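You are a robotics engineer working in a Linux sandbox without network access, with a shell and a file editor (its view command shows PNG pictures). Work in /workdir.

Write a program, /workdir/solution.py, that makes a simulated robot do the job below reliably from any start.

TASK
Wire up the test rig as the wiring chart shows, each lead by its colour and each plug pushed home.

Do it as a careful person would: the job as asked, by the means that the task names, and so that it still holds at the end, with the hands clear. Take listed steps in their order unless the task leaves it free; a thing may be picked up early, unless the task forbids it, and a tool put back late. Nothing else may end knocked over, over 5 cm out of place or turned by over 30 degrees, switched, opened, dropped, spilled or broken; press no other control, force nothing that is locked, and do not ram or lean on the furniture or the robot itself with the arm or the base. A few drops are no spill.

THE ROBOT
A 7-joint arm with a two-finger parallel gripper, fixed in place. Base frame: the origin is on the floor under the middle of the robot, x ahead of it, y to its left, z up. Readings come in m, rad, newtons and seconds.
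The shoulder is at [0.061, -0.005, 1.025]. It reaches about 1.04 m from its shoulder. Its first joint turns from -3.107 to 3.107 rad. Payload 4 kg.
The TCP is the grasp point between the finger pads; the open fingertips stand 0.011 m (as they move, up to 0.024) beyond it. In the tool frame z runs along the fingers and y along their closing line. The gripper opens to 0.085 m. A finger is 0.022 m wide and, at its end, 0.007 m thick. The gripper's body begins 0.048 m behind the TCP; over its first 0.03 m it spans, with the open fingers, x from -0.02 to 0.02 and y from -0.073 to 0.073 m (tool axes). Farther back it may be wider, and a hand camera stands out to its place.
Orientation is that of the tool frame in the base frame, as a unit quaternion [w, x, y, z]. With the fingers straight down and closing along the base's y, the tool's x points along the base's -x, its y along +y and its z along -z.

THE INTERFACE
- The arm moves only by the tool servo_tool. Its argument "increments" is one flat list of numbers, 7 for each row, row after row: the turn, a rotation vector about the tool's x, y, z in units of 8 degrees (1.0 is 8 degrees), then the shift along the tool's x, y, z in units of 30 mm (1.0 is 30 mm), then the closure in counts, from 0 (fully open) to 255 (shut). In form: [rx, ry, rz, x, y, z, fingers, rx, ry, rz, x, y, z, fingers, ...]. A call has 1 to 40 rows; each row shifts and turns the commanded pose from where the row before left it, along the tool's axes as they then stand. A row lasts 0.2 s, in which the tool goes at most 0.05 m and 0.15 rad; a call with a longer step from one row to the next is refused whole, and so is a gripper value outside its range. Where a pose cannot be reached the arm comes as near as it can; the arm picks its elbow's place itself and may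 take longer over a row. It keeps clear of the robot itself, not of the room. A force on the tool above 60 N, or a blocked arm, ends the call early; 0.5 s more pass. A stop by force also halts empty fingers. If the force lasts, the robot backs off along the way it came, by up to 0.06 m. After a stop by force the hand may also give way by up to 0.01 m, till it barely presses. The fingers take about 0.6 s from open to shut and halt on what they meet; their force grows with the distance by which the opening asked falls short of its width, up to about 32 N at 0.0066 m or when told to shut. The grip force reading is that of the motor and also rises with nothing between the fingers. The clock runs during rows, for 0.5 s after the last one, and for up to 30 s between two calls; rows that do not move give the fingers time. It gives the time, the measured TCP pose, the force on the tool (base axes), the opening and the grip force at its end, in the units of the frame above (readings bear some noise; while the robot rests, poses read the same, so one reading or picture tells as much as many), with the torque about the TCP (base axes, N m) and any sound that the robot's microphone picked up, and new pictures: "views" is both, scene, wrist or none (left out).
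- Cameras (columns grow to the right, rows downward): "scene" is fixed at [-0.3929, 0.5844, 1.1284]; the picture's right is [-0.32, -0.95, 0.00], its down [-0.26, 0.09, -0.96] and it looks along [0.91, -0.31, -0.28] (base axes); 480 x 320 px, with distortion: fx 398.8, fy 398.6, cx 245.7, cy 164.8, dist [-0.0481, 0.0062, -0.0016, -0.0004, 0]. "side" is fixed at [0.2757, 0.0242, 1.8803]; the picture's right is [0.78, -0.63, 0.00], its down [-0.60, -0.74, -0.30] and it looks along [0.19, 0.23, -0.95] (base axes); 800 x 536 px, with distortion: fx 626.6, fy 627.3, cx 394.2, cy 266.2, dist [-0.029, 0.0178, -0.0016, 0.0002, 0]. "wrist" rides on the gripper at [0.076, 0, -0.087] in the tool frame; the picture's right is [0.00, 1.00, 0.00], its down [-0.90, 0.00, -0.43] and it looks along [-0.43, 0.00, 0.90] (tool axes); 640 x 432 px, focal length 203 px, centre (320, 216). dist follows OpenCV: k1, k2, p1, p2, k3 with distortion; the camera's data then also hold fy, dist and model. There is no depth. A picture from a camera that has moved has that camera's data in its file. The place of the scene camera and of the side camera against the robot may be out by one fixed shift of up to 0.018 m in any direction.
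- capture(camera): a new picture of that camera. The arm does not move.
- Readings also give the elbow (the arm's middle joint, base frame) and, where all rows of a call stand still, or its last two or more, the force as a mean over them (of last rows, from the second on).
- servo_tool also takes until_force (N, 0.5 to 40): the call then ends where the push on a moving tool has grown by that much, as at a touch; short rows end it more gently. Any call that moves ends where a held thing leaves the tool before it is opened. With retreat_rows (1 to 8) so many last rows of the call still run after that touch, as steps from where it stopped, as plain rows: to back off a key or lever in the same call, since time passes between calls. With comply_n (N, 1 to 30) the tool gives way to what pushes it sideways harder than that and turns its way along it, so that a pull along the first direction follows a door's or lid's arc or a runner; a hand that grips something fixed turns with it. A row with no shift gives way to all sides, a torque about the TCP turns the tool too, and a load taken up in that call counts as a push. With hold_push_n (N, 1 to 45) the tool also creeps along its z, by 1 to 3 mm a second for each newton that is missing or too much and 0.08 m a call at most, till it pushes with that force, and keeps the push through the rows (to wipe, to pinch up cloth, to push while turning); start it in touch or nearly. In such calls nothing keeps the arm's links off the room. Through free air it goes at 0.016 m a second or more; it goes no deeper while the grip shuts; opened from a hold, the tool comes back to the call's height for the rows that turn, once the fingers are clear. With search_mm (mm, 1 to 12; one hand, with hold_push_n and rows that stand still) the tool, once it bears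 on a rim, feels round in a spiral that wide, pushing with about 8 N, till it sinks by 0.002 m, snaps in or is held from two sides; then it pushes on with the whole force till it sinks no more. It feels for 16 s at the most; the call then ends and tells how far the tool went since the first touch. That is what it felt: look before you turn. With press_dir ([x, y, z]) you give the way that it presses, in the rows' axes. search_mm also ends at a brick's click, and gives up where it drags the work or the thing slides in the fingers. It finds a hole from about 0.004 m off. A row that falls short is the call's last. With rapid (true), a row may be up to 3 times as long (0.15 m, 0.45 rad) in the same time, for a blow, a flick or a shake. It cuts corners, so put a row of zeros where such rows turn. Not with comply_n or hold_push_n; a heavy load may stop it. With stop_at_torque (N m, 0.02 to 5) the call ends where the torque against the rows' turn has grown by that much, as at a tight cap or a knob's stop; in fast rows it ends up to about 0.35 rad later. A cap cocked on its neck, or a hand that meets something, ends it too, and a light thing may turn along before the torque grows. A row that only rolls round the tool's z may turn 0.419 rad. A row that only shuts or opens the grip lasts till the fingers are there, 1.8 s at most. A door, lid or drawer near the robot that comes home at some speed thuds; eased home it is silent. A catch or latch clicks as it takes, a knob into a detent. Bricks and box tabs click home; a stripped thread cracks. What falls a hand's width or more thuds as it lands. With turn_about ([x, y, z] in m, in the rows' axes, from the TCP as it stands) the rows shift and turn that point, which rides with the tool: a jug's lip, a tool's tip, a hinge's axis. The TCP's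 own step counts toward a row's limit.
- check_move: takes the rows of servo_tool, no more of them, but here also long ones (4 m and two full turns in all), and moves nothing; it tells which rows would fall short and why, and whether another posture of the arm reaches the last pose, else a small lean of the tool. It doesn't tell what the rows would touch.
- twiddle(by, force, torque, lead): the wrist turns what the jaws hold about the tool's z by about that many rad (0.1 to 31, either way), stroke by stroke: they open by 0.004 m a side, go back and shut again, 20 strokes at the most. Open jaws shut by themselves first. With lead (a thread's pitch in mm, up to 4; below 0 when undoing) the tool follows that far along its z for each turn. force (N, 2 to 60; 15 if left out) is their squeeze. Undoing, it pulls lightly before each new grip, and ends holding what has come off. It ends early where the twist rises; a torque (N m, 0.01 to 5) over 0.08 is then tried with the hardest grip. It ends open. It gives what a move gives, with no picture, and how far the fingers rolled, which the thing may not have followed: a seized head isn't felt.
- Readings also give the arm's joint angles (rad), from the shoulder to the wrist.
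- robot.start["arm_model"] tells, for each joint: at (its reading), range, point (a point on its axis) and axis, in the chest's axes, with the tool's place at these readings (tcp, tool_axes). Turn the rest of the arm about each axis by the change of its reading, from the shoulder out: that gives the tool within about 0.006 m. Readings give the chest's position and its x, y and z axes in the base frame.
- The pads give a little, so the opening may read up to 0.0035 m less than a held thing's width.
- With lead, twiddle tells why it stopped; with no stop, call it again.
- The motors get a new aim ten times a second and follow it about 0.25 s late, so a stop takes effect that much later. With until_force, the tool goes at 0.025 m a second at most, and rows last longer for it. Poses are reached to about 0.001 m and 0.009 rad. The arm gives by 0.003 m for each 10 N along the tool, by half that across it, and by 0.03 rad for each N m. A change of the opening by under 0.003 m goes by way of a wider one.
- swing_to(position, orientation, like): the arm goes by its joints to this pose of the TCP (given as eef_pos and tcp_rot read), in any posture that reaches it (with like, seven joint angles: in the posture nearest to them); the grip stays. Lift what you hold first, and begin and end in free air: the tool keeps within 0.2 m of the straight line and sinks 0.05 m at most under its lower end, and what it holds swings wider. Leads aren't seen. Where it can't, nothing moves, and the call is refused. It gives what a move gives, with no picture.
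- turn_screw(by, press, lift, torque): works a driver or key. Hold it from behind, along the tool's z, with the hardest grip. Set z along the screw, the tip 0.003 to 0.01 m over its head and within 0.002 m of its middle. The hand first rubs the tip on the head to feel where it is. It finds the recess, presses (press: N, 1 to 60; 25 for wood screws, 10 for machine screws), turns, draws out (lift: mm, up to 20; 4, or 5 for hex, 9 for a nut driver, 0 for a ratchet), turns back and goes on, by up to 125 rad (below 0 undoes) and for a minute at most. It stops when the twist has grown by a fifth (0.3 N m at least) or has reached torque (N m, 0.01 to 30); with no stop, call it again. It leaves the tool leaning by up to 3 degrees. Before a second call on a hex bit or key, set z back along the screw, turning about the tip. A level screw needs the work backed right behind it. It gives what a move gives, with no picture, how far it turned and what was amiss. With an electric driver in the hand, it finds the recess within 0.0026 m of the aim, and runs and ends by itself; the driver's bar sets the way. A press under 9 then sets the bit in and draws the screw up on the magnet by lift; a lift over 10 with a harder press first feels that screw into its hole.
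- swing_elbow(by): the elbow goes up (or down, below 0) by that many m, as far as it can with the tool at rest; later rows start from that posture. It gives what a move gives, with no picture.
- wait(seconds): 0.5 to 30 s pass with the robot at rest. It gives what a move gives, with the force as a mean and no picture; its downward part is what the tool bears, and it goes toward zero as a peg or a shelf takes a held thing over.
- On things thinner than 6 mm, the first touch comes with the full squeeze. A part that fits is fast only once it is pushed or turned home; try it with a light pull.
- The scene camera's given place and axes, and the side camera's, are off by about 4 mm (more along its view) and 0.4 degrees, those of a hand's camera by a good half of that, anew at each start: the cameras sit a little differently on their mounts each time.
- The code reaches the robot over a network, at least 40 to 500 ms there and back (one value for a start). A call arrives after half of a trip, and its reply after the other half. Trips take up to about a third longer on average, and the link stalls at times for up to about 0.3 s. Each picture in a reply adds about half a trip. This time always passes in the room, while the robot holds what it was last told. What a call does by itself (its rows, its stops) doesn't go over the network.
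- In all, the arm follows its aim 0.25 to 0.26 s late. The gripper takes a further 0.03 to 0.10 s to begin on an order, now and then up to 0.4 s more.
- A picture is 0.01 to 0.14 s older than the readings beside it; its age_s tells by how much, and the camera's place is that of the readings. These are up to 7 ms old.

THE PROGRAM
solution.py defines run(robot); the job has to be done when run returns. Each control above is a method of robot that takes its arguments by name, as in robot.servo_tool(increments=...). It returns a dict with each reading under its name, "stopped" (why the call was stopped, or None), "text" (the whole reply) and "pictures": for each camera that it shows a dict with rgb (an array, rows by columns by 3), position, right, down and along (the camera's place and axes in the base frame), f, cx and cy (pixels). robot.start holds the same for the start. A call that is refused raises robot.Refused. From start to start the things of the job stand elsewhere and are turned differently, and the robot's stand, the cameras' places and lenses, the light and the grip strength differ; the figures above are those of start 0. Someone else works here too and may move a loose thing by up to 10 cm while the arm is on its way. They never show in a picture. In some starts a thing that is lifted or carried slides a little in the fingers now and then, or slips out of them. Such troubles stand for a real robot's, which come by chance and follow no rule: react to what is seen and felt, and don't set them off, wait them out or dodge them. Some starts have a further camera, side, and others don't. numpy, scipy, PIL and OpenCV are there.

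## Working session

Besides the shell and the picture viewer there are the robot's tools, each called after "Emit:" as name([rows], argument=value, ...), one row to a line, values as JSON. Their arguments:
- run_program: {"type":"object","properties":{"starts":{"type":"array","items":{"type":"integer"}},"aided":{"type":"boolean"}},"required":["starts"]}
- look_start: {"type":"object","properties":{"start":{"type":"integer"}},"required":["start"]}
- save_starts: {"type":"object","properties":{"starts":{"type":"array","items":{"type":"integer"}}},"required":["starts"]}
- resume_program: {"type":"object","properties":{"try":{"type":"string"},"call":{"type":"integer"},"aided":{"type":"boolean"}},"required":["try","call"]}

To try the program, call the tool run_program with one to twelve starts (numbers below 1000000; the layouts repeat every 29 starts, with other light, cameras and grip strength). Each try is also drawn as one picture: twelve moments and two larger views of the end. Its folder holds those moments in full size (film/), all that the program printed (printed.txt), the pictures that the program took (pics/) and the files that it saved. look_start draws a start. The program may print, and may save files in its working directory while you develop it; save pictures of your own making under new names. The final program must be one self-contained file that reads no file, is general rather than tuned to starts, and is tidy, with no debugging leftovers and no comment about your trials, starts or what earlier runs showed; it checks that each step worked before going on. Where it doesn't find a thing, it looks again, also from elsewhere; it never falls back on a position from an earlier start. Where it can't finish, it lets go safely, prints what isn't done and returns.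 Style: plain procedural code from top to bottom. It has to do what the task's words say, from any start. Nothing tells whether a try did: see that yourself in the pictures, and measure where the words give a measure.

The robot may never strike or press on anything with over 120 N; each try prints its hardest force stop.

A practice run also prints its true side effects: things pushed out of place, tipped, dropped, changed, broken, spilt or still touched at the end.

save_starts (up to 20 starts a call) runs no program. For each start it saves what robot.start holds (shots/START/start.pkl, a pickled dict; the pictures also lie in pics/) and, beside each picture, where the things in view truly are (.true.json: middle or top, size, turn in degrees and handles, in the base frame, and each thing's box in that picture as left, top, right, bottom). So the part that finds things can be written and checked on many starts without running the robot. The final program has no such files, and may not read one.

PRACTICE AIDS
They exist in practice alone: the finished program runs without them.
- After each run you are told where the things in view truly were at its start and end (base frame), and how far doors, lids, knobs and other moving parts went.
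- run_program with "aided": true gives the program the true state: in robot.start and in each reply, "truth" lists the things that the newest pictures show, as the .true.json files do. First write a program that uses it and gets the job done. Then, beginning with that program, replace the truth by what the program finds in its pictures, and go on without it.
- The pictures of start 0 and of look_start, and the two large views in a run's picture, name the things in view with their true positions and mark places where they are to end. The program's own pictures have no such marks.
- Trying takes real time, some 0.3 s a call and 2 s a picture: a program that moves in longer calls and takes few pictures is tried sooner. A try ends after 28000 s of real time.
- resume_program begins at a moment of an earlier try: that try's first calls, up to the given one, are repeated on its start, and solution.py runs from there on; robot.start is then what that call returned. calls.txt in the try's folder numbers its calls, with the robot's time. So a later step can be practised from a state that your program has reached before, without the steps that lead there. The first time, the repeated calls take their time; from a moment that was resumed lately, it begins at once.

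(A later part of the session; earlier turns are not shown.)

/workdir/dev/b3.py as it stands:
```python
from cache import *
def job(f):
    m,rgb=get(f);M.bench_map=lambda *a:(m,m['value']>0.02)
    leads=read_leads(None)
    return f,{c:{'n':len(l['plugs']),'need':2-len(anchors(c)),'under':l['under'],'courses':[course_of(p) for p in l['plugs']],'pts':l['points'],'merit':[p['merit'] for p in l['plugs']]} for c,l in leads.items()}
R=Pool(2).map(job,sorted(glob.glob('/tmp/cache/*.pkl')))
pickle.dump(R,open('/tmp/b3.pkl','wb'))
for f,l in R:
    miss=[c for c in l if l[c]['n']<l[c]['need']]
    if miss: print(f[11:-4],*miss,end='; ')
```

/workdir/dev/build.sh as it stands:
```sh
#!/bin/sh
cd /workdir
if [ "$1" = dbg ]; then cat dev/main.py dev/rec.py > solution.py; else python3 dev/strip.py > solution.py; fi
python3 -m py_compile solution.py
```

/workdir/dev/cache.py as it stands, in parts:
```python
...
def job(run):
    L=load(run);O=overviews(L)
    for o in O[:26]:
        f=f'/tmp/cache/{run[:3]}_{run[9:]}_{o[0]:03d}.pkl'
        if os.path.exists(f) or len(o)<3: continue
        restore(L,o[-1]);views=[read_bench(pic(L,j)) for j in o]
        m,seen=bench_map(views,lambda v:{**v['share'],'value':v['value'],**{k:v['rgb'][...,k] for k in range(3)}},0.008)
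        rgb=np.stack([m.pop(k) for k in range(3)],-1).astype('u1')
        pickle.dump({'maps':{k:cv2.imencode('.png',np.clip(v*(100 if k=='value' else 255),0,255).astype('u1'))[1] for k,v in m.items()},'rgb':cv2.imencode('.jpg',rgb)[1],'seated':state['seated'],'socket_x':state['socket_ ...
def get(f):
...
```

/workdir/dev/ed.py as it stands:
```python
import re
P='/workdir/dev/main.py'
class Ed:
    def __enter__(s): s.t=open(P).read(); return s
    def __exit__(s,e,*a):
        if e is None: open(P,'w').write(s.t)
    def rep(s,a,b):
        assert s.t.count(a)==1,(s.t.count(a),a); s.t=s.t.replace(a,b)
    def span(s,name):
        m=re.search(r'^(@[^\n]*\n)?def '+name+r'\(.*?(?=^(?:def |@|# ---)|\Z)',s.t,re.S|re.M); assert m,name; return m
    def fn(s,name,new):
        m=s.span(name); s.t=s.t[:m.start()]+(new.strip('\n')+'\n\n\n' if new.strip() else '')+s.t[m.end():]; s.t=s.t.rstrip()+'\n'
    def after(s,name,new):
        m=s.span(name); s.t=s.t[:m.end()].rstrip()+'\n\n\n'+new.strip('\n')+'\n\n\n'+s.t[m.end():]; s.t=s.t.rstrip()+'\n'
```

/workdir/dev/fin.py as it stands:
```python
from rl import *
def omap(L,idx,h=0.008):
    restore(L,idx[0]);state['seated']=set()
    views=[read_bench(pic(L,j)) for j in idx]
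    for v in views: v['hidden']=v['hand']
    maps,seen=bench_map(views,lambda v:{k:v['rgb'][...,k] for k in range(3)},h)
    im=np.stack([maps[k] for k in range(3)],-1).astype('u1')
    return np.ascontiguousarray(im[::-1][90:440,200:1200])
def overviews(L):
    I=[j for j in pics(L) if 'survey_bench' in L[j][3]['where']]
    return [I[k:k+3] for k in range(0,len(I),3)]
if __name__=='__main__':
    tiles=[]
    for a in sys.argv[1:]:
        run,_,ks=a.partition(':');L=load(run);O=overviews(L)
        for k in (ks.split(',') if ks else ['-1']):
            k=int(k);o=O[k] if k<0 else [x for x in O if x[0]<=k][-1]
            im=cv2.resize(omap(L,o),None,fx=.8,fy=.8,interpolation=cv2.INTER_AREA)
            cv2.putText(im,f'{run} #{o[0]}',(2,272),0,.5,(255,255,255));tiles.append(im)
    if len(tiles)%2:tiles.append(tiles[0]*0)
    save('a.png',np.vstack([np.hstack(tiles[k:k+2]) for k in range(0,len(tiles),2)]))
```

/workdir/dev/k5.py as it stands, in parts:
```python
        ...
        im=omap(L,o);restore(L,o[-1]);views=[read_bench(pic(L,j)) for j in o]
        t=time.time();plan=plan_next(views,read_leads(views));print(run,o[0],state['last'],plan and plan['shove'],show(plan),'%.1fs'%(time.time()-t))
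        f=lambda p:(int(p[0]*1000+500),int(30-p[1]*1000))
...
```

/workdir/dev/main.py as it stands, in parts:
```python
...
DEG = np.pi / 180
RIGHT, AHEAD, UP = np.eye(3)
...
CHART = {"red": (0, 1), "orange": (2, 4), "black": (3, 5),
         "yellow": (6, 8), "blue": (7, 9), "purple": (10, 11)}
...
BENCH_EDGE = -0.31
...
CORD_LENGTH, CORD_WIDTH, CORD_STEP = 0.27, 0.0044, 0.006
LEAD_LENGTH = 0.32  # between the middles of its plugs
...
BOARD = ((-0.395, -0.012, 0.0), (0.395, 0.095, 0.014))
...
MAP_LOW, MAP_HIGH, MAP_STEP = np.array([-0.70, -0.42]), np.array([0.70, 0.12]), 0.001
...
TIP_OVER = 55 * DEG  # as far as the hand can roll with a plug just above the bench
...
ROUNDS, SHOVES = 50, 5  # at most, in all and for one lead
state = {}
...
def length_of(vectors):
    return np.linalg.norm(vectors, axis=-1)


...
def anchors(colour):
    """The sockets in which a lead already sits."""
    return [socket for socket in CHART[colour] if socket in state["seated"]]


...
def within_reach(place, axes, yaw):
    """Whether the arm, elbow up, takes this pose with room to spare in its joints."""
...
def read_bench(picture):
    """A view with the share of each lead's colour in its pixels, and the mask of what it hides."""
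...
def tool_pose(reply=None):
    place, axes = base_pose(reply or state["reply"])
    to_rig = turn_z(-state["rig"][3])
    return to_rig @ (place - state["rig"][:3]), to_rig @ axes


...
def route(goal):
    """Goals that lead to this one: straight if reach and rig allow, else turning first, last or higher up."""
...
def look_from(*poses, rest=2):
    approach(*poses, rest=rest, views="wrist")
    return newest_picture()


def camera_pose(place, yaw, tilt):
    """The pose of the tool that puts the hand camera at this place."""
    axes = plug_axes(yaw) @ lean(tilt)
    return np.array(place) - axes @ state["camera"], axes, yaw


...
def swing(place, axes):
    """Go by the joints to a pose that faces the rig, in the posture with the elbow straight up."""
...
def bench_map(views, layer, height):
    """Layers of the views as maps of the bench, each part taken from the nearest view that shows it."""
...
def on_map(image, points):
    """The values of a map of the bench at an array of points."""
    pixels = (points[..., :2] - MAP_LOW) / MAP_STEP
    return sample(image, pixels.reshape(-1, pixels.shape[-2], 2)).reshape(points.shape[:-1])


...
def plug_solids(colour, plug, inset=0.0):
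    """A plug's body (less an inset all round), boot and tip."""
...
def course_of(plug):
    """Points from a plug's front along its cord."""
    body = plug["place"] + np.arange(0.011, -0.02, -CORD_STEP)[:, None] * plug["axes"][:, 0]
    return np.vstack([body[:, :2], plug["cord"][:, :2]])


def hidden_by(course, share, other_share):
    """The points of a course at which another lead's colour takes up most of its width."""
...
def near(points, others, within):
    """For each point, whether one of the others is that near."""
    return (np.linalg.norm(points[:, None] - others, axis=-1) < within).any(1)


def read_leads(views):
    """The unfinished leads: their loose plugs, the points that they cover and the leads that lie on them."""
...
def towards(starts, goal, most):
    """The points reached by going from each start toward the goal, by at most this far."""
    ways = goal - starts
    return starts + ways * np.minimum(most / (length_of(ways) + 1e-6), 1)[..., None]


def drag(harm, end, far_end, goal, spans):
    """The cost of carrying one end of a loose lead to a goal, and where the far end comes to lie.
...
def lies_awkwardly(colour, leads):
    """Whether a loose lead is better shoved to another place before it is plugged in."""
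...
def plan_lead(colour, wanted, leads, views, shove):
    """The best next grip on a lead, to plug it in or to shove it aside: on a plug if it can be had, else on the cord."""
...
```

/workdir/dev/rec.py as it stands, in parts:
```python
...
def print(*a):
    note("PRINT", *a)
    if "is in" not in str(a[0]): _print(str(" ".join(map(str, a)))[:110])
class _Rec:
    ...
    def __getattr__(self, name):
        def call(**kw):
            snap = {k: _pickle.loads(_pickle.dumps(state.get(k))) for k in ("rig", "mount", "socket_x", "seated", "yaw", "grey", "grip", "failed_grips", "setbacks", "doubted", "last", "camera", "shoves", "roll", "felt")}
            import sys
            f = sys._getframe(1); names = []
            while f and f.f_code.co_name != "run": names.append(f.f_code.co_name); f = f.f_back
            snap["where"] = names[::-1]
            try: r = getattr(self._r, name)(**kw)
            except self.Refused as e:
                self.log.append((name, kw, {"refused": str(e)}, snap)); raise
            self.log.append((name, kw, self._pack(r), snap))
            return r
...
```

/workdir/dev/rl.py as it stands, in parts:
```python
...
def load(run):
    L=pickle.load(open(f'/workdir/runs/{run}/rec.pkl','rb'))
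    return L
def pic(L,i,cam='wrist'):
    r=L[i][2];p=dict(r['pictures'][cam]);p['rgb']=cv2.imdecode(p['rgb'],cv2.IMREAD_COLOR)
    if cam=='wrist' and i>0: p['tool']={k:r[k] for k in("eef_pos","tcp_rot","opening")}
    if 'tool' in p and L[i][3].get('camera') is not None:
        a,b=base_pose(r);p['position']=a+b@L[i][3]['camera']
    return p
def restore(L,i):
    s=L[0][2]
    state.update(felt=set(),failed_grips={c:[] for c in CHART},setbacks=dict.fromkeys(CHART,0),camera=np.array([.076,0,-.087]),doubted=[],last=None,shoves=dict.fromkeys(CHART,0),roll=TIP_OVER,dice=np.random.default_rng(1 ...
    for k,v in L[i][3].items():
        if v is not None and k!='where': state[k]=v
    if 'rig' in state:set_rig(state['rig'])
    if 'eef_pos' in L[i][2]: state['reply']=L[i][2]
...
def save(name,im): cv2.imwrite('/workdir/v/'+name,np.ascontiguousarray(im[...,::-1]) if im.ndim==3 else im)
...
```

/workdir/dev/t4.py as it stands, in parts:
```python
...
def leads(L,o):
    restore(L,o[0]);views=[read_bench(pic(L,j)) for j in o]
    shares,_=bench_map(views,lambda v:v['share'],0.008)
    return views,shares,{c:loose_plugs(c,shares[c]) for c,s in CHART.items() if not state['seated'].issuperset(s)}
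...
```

View /workdir/v/a.png

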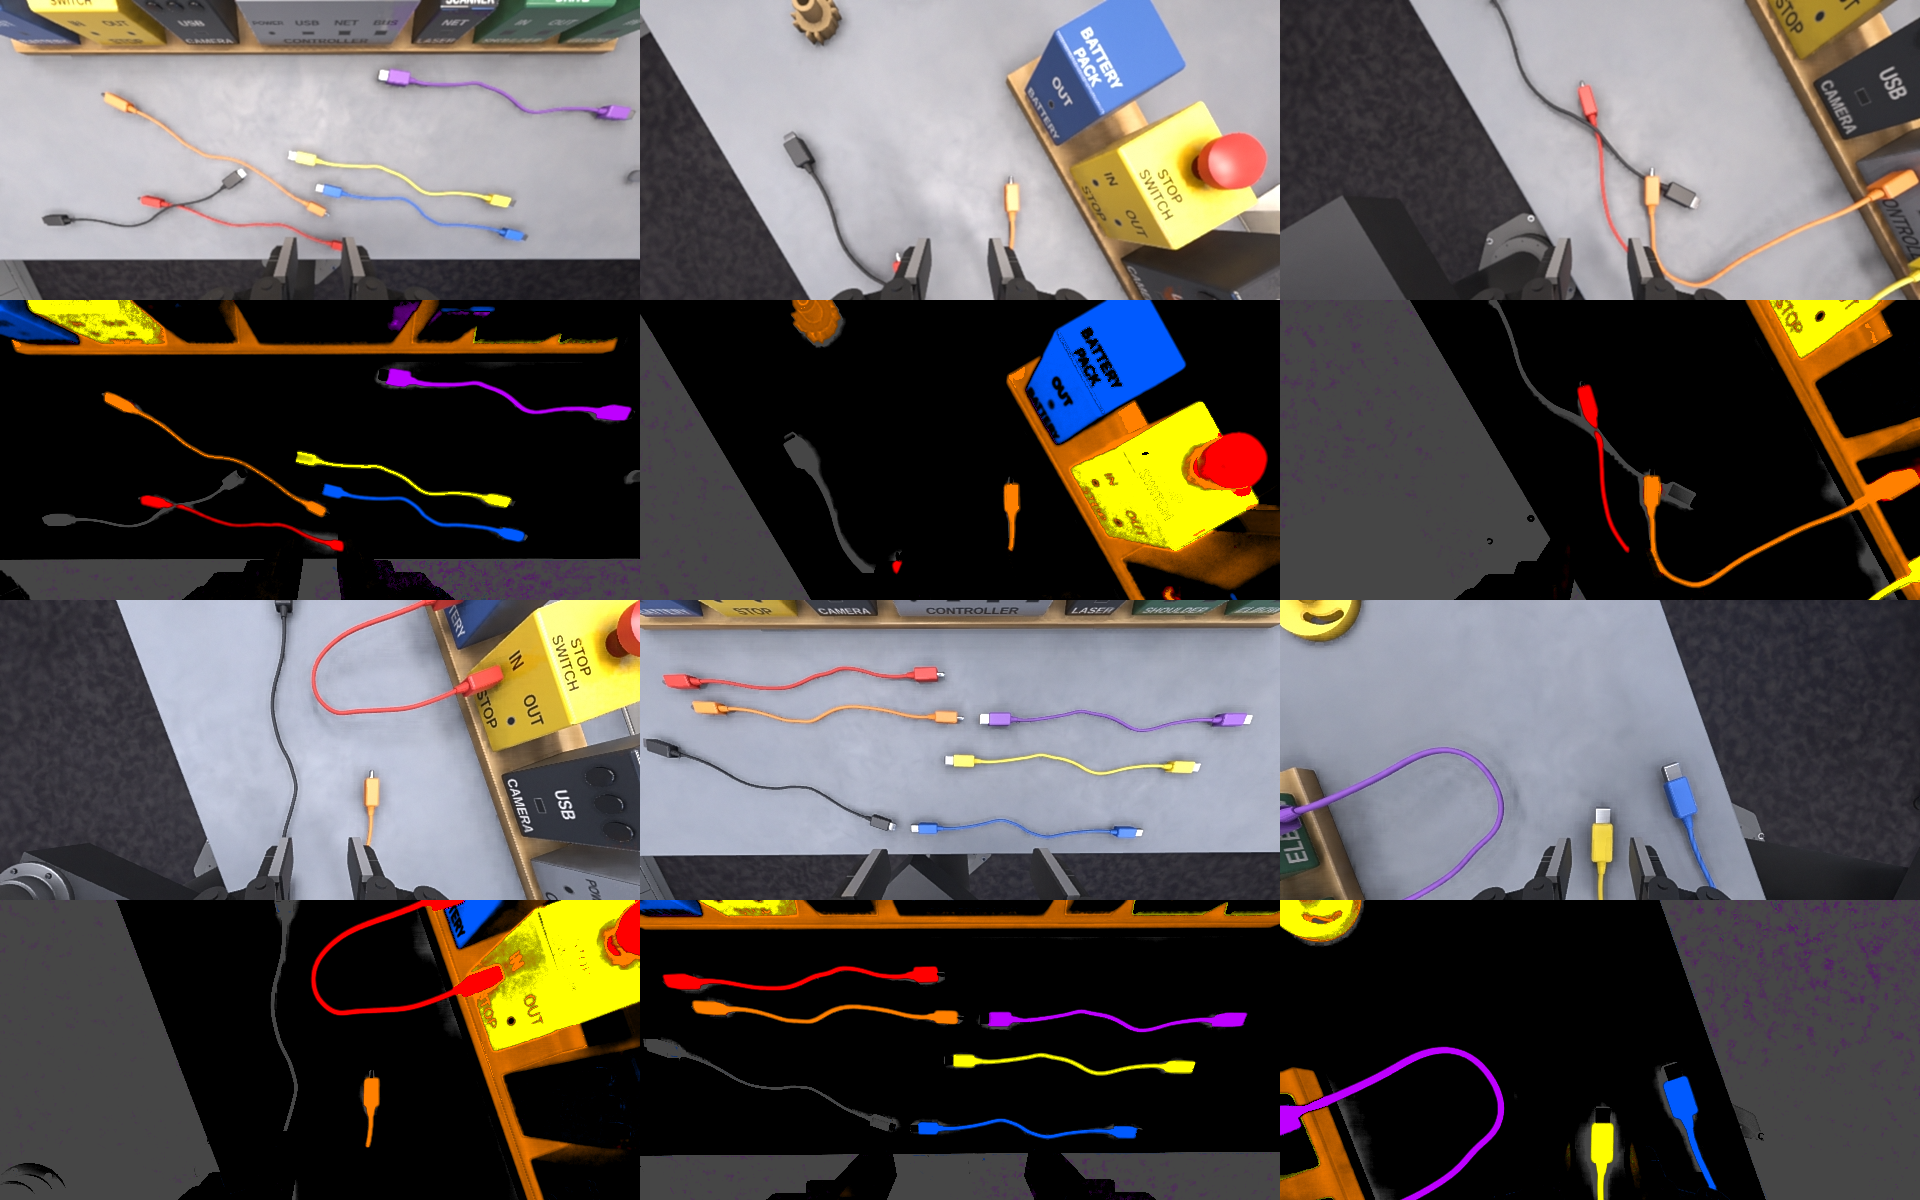

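```bash
cd /workdir/dev; python3 - <<'E'
from ed import Ed
with Ed() as e:
    e.rep('''    strength = np.clip((tint - 0.07) / 0.15, 0, 1) * (around.max(0) > 0.02)
    return {name: np.where(washed, strength * (around.argmax(0) == index), share).astype(np.float32)
            for index, (name, share) in enumerate(shares.items())}
''','''    strength, nearest = np.clip((tint - 0.06) / 0.1, 0, 1) * (around.max(0) > 0.02), around.argmax(0)
    for index, name in enumerate(shares):
        tinted = np.where(washed, strength * (nearest == index), shares[name]).astype(np.float32)
        enclosed = cv2.morphologyEx(tinted, cv2.MORPH_CLOSE, np.ones((27, 27)))
        shares[name] = np.where(washed & (nearest == index), enclosed, tinted)
    return shares
''')
    # bench edge
    e.rep('BENCH_EDGE = -0.31\n','BENCH_EDGE = -0.318\n')
    e.rep('20 * (hold["place"][1] < BENCH_EDGE - 0.005)','20 * (hold["place"][1] < BENCH_EDGE + 0.008)')
    e.fn('plugging_cost','''
def plugging_cost(harm, end, far_end):
    """How hard the near ends of loose leads are to get at, and how badly the far ones fare as those are plugged in."""
    left, right = state["socket_x"][list(CHART[harm["colour"]])]
    x = np.where(end[..., 0] < far_end[..., 0], left, right)
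    goal = np.stack([x, np.full_like(x, -0.06)], -1)
    cost, far_end = drag(harm, end, far_end, goal, (LEAD_LENGTH, CORD_LENGTH))
    cost += 300 * np.maximum(end[..., 1] + 0.06, 0) * (abs(end[..., 0]) < BOARD[1][0])
    # A stiff cord that stays straight may push its far end over the edge of the bench.
    pushed = goal[..., 1] + CORD_LENGTH * (far_end - goal)[..., 1] / (length_of(far_end - goal) + 1e-6)
    cost += 200 * np.maximum(BENCH_EDGE + 0.02 - pushed, 0)
    return cost + on_map(harm["snags"], far_end) + 60 * np.maximum(far_end[..., 1] + 0.05, 0)
''')
    e.rep('(0, -10, 10, -20, 20, -33, 33, -46, 46)','(0, -10, 10, -20, 20, -30, 30)')
    # survey wander and posture
    e.fn('survey_bench','''
def survey_bench(wander):
    """Look down on the bench, from places that vary if wander is set; gives the views."""
    shift = state["dice"].uniform((-0.05, -0.005, -0.01), (0.05, 0.04, 0.03)) * wander
    places = [np.array([x, -0.155, 0.31]) + shift for x in (-0.27, 0.0, 0.27)]
    if tool_pose()[0][0] > 0:
        places.reverse()
    views = []
    for place in places:
        poses = [camera_pose(place * (narrow, 1, 1), 0.0, 8 * DEG) for narrow in (1.0, 0.85, 0.7, 0.5)]
        pose = next((pose for pose in poses if within_reach(*pose)), poses[-1])
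        views.append(read_bench(look_from(*route(pose))))
    straighten_arm(pose)
    return views
''')
    e.after('swing','''
def straighten_arm(pose):
    """Where the elbow has drifted aside or the wrist has flipped, swing back into shape at or above this pose."""
    for rise in (0.0, 0.06, 0.12):
        angles = state["reply"]["joint angles"]
        if abs(angles[2]) > 0.5 or angles[5] < 0:
            with contextlib.suppress(state["robot"].Refused):
                swing(pose[0] + UP * rise, pose[1])
''')
    e.rep('for tilt in (20, 30, 10)]','for tilt in (10, 20, 30)]')
    # metal tips of the other plugs
    e.rep('''    cords = cv2.morphologyEx(maps["others"], cv2.MORPH_OPEN, np.ones((3, 3)))  # drops slivers of shadow
''','''    cords = cv2.morphologyEx(maps["others"], cv2.MORPH_OPEN, np.ones((3, 3)))  # drops slivers of shadow
    for other in state["loose"]:
        if other["colour"] != colour:  # its metal tip has no colour to show it by
            tip = (plug_solids(other["colour"], other)[2][:, :2] - MAP_LOW) / MAP_STEP
            cv2.fillConvexPoly(bulky, cv2.convexHull(np.round(tip).astype(np.int32)), 1.0)
''')
    e.rep('''    return min(surveys, key=lambda survey: survey[0])[1:]
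''','''    _, views, leads = min(surveys, key=lambda survey: survey[0])
    state["loose"] = [plug for lead in leads.values() for plug in lead["plugs"]]
    return views, leads
''')
    e.rep('''"seated": set(), "felt": set(), "doubted": [], "last": None, "roll": TIP_OVER, "dice": np.random.default_rng(1),
            "failed_grips"''','''"seated": set(), "felt": set(), "loose": [], "doubted": [], "last": None, "roll": TIP_OVER,
            "dice": np.random.default_rng(1), "failed_grips"''')
    # crowding neighbours
    e.rep('''            hold = plan["hold"]
            if shove:
''','''            hold, plan["awkward"] = plan["hold"], plan["cost"] > 6
            if shove:
''')
    e.after('in_the_way','''
def crowding(colour, leads):
    """The loose leads that lie so near to a plug of this one that they hinder the fingers."""
    places = np.array([plug["place"][:2] for plug in leads[colour]["plugs"]]).reshape(-1, 2)
    return [name for name, other in leads.items() if name != colour and not anchors(name)
            and state["shoves"][name] < SHOVES and near(places, other["points"], 0.026).any()]
''')
    e.rep('''        return (len(anchors(colour)) + 0.3 * (colour''','''        return (3 * len(anchors(colour)) + 0.3 * (colour''')
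    e.rep('''    for colour in sorted(leads, key=urgency, reverse=True):
        shoves = obstacles[colour] or [colour] * lies_awkwardly(colour, leads)
        for name, shove in [(name, True) for name in shoves] + [(colour, False)]:
            plan = plan_lead(name, colour, leads, views, shove)
            if plan:
                state["last"] = colour
                return plan
    return None
''','''    def first_shove(names, colour):
        return next(filter(None, (plan_lead(name, colour, leads, views, True) for name in names)), None)

    for colour in sorted(leads, key=urgency, reverse=True):
        plan = first_shove(obstacles[colour] or [colour] * lies_awkwardly(colour, leads), colour)
        plan = plan or plan_lead(colour, colour, leads, views, False)
        if not plan or plan["awkward"] and not plan["shove"]:
            plan = first_shove(crowding(colour, leads), colour) or plan
        if plan:
            state["last"] = colour
            return plan
    return None
''')
    e.rep('ROUNDS, SHOVES = 50, 5','ROUNDS, SHOVES = 60, 5')
E
sed -i 's/state.update(felt=set(),/state.update(loose=[],felt=set(),/' rl.py
sed -i 's/"roll", "felt")}/"roll", "felt", "loose")}/' rec.py
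sed -i 's/plan=plan_next(views,read_leads(views))/leads=read_leads(views);state["loose"]=[p for l in leads.values() for p in l["plugs"]];plan=plan_next(views,leads)/' k5.py
python3 k5.py 016_start235:231,209 015_start207:187 016_start247:44,143,286,511 016_start249:298,315,349,385 015_start209:14 2>&1 | cut -c1-230
```

```text
016_start235 229 yellow True ('blue', 9, array([ 0.323, -0.266,  0.007]), -90, 0.0, {'flip': 0, 'tilt': 24, 'roll': 0, 'swivel': 0}, {'back': 0.0, 'gap': 0.007, 'lift': 0.0015, 'direct': 1.0, 'cost': 1.8865}) 5.0s
   plugging yellow 1.0997963696912874
016_start235 206 yellow False ('yellow', 8, array([ 0.356, -0.195,  0.007]), -85, 0.0, {'flip': 0, 'tilt': 24, 'roll': 0, 'swivel': 0}, {'back': 0.0, 'gap': 0.007, 'lift': 0.0015, 'direct': 1.0, 'cost': 1.6497}) 3.3s
015_start207 187 black True ('red', 0, array([-0.265, -0.166,  0.007]), 80, 0.0, {'flip': 0, 'tilt': 36, 'roll': 0, 'swivel': 0}, {'back': 0.0, 'gap': 0.004, 'lift': 0.0015, 'direct': 1.0, 'cost': 5.1586}) 5.5s
   plugging orange 0.12392623961555829
016_start247 42 orange False ('orange', 2, array([-0.279, -0.065,  0.007]), 60, 0.0, {'flip': 0, 'tilt': 24, 'roll': 0, 'swivel': 0}, {'back': 0.0, 'gap': 0.007, 'lift': 0.0015, 'direct': 1.0, 'cost': 0.4235}) 3.5s
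016_start247 141 yellow False ('yellow', 6, array([-0.052, -0.137,  0.007]), 65, 0.0, {'flip': 0, 'tilt': 24, 'roll': 0, 'swivel': 0}, {'back': 0.0, 'gap': 0.007, 'lift': 0.0015, 'direct': 1.0, 'cost': 0.0}) 2.2s
016_start247 284 orange False ('orange', 2, array([-0.28 , -0.064,  0.007]), 50, 0.0, {'flip': 0, 'tilt': 24, 'roll': 0, 'swivel': 0}, {'back': 0.0, 'gap': 0.007, 'lift': 0.0015, 'direct': 1.0, 'cost': 0.3839}) 2.4s
016_start247 507 black True ('red', 0, array([-0.264, -0.201,  0.007]), 85, 0.0, {'flip': 0, 'tilt': 24, 'roll': 0, 'swivel': 0}, {'back': 0.0, 'gap': 0.007, 'lift': 0.0015, 'direct': 1.0, 'cost': 2.5827}) 3.4s
   plugging black 14.580504251355748
016_start249 295 black True ('black', 5, array([-0.132, -0.259,  0.007]), -115, 0.0, {'flip': 0, 'tilt': 24, 'roll': 0, 'swivel': 0}, {'back': 0.0, 'gap': 0.007, 'lift': 0.0015, 'direct': 1.0, 'cost': 6.7228}) 5.3s
   plugging black 8.954162260358725
016_start249 311 black True ('black', 5, array([-0.127, -0.276,  0.007]), -115, 0.0, {'flip': 0, 'tilt': 24, 'roll': 0, 'swivel': 0}, {'back': 0.0, 'gap': 0.007, 'lift': 0.0015, 'direct': 1.0, 'cost': 6.4841}) 4.9s
016_start249 346 black False ('black', 5, array([-0.076, -0.275,  0.007]), -165, 0.0, {'flip': 180, 'tilt': 0, 'roll': 0, 'swivel': 0}, {'back': 0.0, 'gap': 0.007, 'lift': 0.0015, 'direct': 0.0, 'cost': 7.7143}) 2.0s
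016_start249 383 black False ('black', 5, array([-0.081, -0.266,  0.002]), -172, 0.037, {'flip': 180, 'tilt': 0, 'roll': 0, 'swivel': 0}, {'back': 0.0, 'gap': 0.007, 'lift': 0.0015, 'direct': 0.0, 'cost': 13.7061}) 2.0s
   plugging orange 19.254997602457784
015_start209 14 orange True ('orange', 4, array([-0.153, -0.085,  0.007]), -105, 0.0, {'flip': 0, 'tilt': 24, 'roll': 0, 'swivel': 0}, {'back': 0.0, 'gap': 0.007, 'lift': 0.0015, 'direct': 1.0, 'cost': 7.7523}) 5.4s
```

View /workdir/v/a.png

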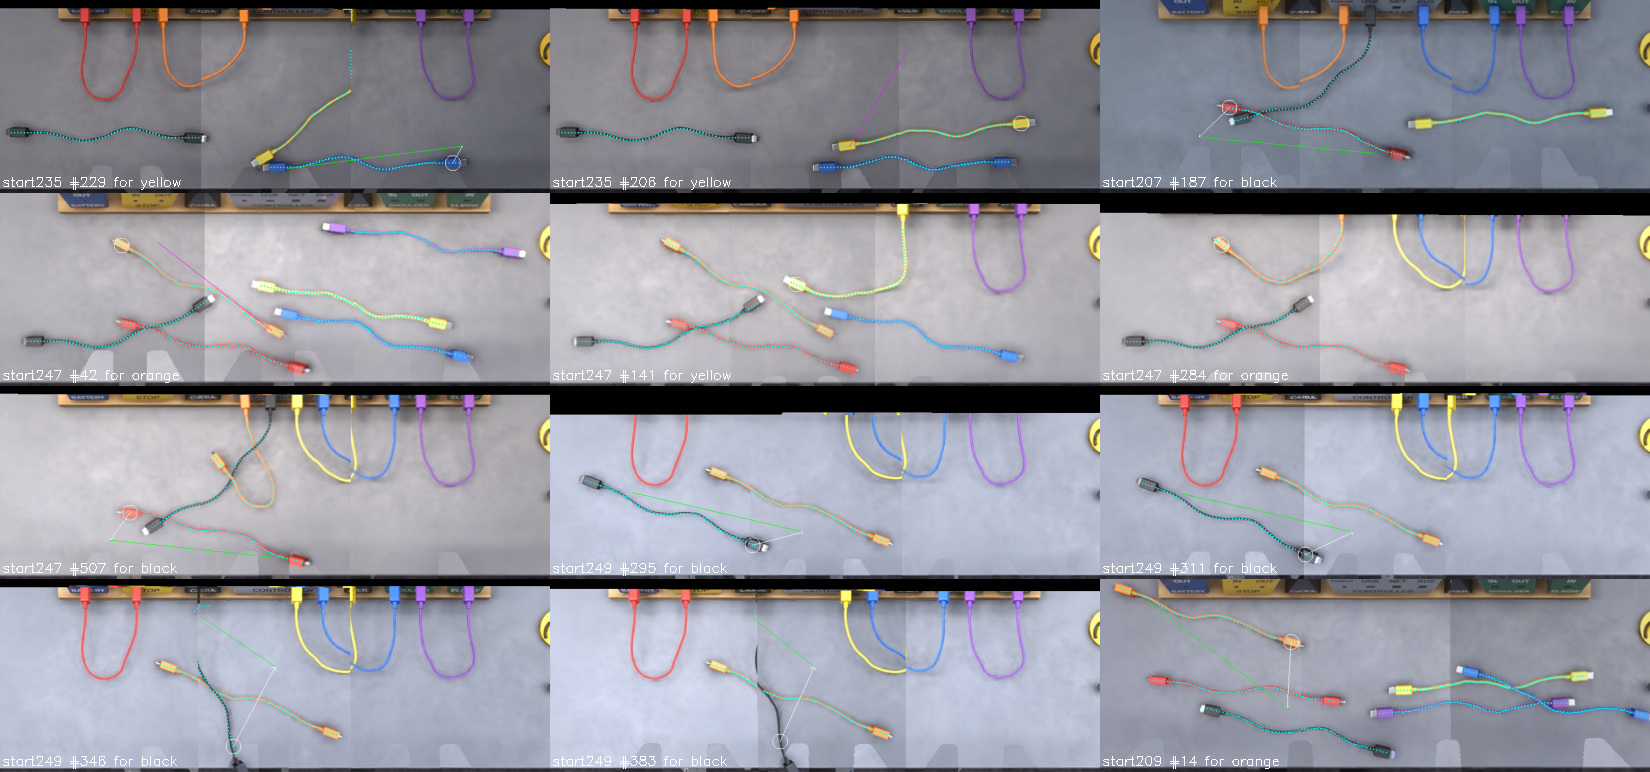

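```bash
cd /workdir/dev; python3 - <<'E'
from ed import Ed
with Ed() as e:
    e.rep('''    return {"colour": colour, "lying": lying, "snags": snags, "winding": winding, "soon": colour == wanted}''',
'''    upper = [plug["place"][:2] for other in leads[colour]["under"] if other in leads for plug in leads[other]["plugs"]]
    return {"colour": colour, "lying": lying, "snags": snags, "winding": winding, "upper": upper,
            "soon": colour == wanted}''')
    e.after('towards','''
def side_of(point, starts, ends):
    """On which side of each stretch a point lies: 1 or -1, and 0 beyond its ends."""
    ways, offsets = ends - starts, point - starts
    along = (ways * offsets).sum(-1) / (ways ** 2 + 1e-9).sum(-1)
    return np.sign(ways[..., 0] * offsets[..., 1] - ways[..., 1] * offsets[..., 0]) * (abs(along - 0.5) < 0.55)
''')
    e.fn('drag','''
def drag(harm, end, far_end, goal, spans):
    """The cost of carrying one end of a loose lead to a goal, and where the far end comes to lie.

    The far end follows once the lead is taut, at a span that goes from the first to the second one given.
    It snags on what it passes, and a lead that gets too slack on the way folds and twists.
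    One that sweeps over a plug of a lead that lies on it winds round that lead.
    """
    cost, slack, first_span, before = 0, 0, length_of(end - far_end), end
    for share, span in np.linspace((0, spans[0]), (1, spans[1]), 16)[1:]:
        held = end + (goal - end) * share
        slack = np.maximum(slack, np.minimum(span, first_span) - length_of(held - far_end))
        drawn = towards(held, far_end, span)
        cost += length_of(drawn - far_end) * (10 + on_map(harm["snags"], drawn) / 0.014)
        cost += length_of(held - before) * on_map(harm["winding"], held) / 0.014
        cost += sum(12 * (side_of(plug, before, far_end) * side_of(plug, held, drawn) < 0) for plug in harm["upper"])
        before, far_end = held, drawn
    return cost + 15 * slack + 300 * np.maximum(slack - 0.07, 0), far_end
''')
E
python3 k5.py 015_start207:187 016_start247:511 015_start209:237 015_start226:14,199 015_start208:117 2>&1 | cut -c1-230
```

```text
015_start207 187 black True ('red', 1, array([ 0.042, -0.251,  0.007]), -105, 0.0, {'flip': 0, 'tilt': 24, 'roll': 0, 'swivel': 0}, {'back': 0.0, 'gap': 0.007, 'lift': 0.0015, 'direct': 1.0, 'cost': 14.9908}) 6.2s
016_start247 507 black True ('red', 0, array([-0.264, -0.201,  0.007]), 85, 0.0, {'flip': 0, 'tilt': 24, 'roll': 0, 'swivel': 0}, {'back': 0.0, 'gap': 0.007, 'lift': 0.0015, 'direct': 1.0, 'cost': 2.5827}) 3.5s
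015_start209 234 yellow True ('blue', 7, array([ 0.172, -0.139,  0.007]), 75, 0.0, {'flip': 0, 'tilt': 24, 'roll': 0, 'swivel': 0}, {'back': 0.0, 'gap': 0.007, 'lift': 0.0055, 'direct': 1.0, 'cost': 5.373}) 3.1s
   plugging purple 0.4399080281825234
015_start226 14 purple False ('purple', 11, array([ 0.422, -0.097,  0.007]), -85, 0.0, {'flip': 0, 'tilt': 24, 'roll': 0, 'swivel': 0}, {'back': 0.0, 'gap': 0.007, 'lift': 0.0015, 'direct': 1.0, 'cost': 0.6599}) 3.5s
015_start226 199 orange True ('red', 0, array([-0.313, -0.061,  0.007]), 70, 0.0, {'flip': 0, 'tilt': 24, 'roll': 0, 'swivel': 0}, {'back': 0.0, 'gap': 0.007, 'lift': 0.0015, 'direct': 1.0, 'cost': 2.5175}) 3.8s
   plugging orange 12.703607229098207
015_start208 117 orange True ('orange', 2, array([-0.466, -0.034,  0.007]), 90, 0.0, {'flip': 0, 'tilt': 24, 'roll': 0, 'swivel': 0}, {'back': 0.0, 'gap': 0.007, 'lift': 0.0015, 'direct': 1.0, 'cost': 16.8099}) 9.1s
```

```bash
cd /workdir/dev; grep "leads" ../runs/016_start247/notes.txt | sed -n 17,22p; python3 - <<'E'
from fin import *
L=load('016_start247');o=[x for x in overviews(L) if x[0]<=511][-1];restore(L,o[-1]);views=[read_bench(pic(L,j)) for j in o]
leads=read_leads(views)
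for c,l in leads.items(): print(c,[p['place'] for p in l['plugs']],{k:v.mean(0) for k,v in l['under'].items()})
im=omap(L,o);save('a.png',cv2.resize(im[170:300,200:420],None,fx=4,fy=4,interpolation=cv2.INTER_CUBIC))
E
```

```text
#404 t=1044 leads red:2 <black !black; orange:1; black:2;
#416 t=1078 leads red:2 <black !black; orange:1; black:2;
#437 t=1136 leads red:2 <black !black; orange:0; black:2;
#452 t=1177 leads red:2 <black !black; orange:1; black:2;
#468 t=1219 leads red:2 <black !black; orange:1; black:2;
#486 t=1267 leads red:2 <black !black; orange:1; black:2;
red [array([ 0.04 , -0.288,  0.007]), array([-0.264, -0.201,  0.007])] {}
orange [array([-0.103, -0.107,  0.007])] {'black': array([-0.037, -0.082])}
black [array([-0.219, -0.225,  0.007])] {'red': array([-0.199, -0.211])}
```

View /workdir/v/a.png

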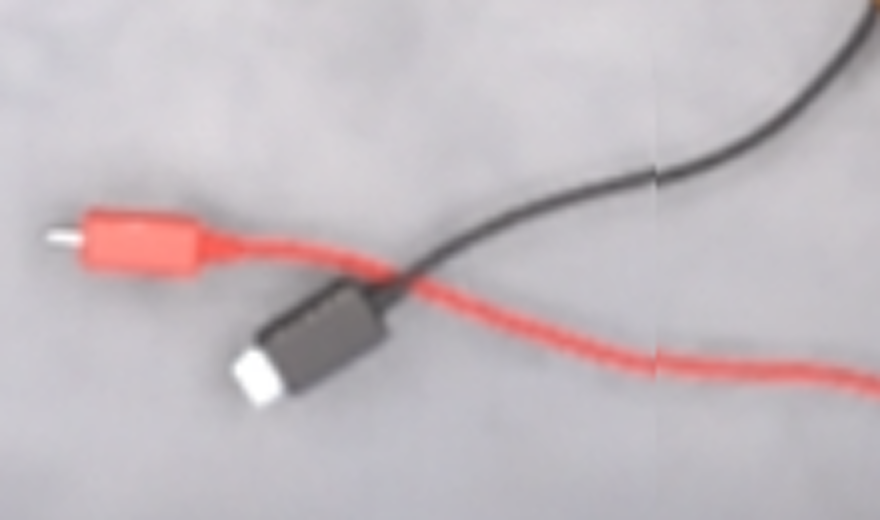

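```bash
cd /workdir/dev; python3 - <<'E'
from ed import Ed
with Ed() as e:
    e.rep('''    view["value"] = value / light
''','''    view["value"], view["peak"] = value / light, colours.max(-1) / light
''')
    e.rep('''    maps, shown = bench_map(views, lambda view: {**view["share"], "value": view["value"]}, 0.008)
''','''    maps, shown = bench_map(views, lambda view: {**view["share"], "value": view["value"], "peak": view["peak"]}, 0.008)
''')
    e.rep('''            gaps = hidden_by(course_of(plug), shares[colour], shares[other])
''','''            lit = np.clip(maps["peak"] - 0.45, 0, 0.8) if other == "black" else 1  # paint bleeds into black
            gaps = hidden_by(course_of(plug), shares[colour] * lit, shares[other])
''')
    e.rep('''    full = np.where(np.arange(len(widths))[:, None] < 4, 18, np.median(widths))  # the body comes first
''','''    full = np.median(widths) * np.where(np.arange(len(widths))[:, None] < 4, 3.3, 1)  # the body comes first
''')
E
sed -i "s/'value':v\['value'\],/'value':v['value'],'peak':v['peak'],/; s/100 if k=='value' else 255/100 if k in ('value','peak') else 255/g" cache.py; cat b5.py; rm -rf /tmp/cache; (time python3 cache.py 014 015 016) 2>&1 | tail -3; ls /tmp/cache | wc -l
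```

```text
from cache import *
R=pickle.load(open('/tmp/b3.pkl','rb'));T=[];seen=set()
print(np.percentile([m for f,l in R if 'black' in l for m in l['black']['merit']],[0,1,3,10,50]))
for f,l in R:
    for a,b in itertools.combinations(l,2):
        if not len(l[a]['pts']) or not len(l[b]['pts']): continue
        d=np.linalg.norm(l[a]['pts'][:,None]-l[b]['pts'],axis=-1)
        ua,ub=b in l[a]['under'],a in l[b]['under']
        if d.min()<0.0042 or ua or ub:
            p=l[a]['under'][b].mean(0) if ua else l[b]['under'][a].mean(0) if ub else l[a]['pts'][d.min(1).argmin()]
            key=(f[11:18],a,b,ua,ub,*np.round(p/.04))
            if key in seen: continue
            seen.add(key);m,rgb=get(f);x,y=((p-MAP_LOW)/MAP_STEP).astype(int)
            c=cv2.resize(rgb[y-25:y+25,x-40:x+40][::-1],None,fx=2,fy=2,interpolation=cv2.INTER_CUBIC)
            cv2.putText(c,'both' if ua and ub else f'top {b}' if ua else f'top {a}' if ub else 'none',(0,11),0,.42,(255,255,255));cv2.putText(c,f[15:-4],(0,97),0,.35,(255,255,255));T.append(c)
print(len(T));T=T[:80]
while len(T)%10:T.append(T[0]*0)
save('a.png',np.vstack([np.hstack(T[k:k+10]) for k in range(0,len(T),10)]))
real	6m38.725s
user	12m18.517s
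sys	0m6.748s
602
```

```bash
cd /workdir/dev; python3 b3.py; echo; sed -i 's/print(len(T));T=T\[:80\]/print(len(T));T=T[:120]/; s/len(T)%10/len(T)%12/; s/T\[k:k+10\]) for k in range(0,len(T),10)/T[k:k+12]) for k in range(0,len(T),12)/' b5.py; python3 b5.py
```

```text
014_117_406 black; 014_121_311 blue; 015_208_162 orange; 016_232_014 orange; 016_232_018 orange; 016_232_021 orange; 
[1.568 1.722 1.901 2.056 2.218]
66
```

View /workdir/v/a.png

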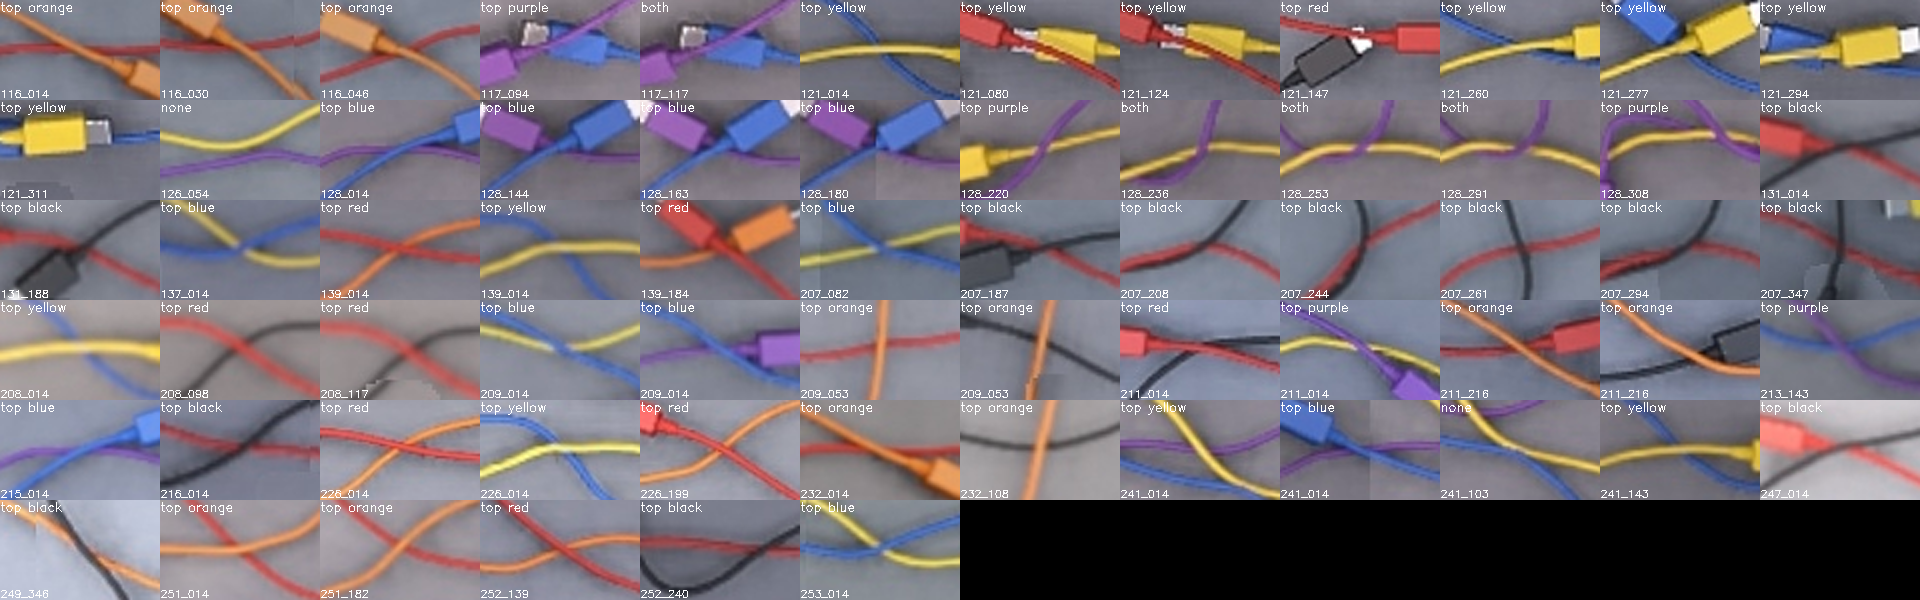

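```bash
cd /workdir/dev; python3 k5.py 016_start247:511 2>&1 | cut -c1-200; cp main.py main_v5.py; sh build.sh dbg
```

```text
016_start247 507 black False ('black', 3, array([-0.219, -0.225,  0.007]), 125, 0.0, {'flip': 0, 'tilt': 24, 'roll': 0, 'swivel': 0}, {'back': 0.0, 'gap': 0.007, 'lift': 0.0055, 'direct': 1.0, 'cost':
```

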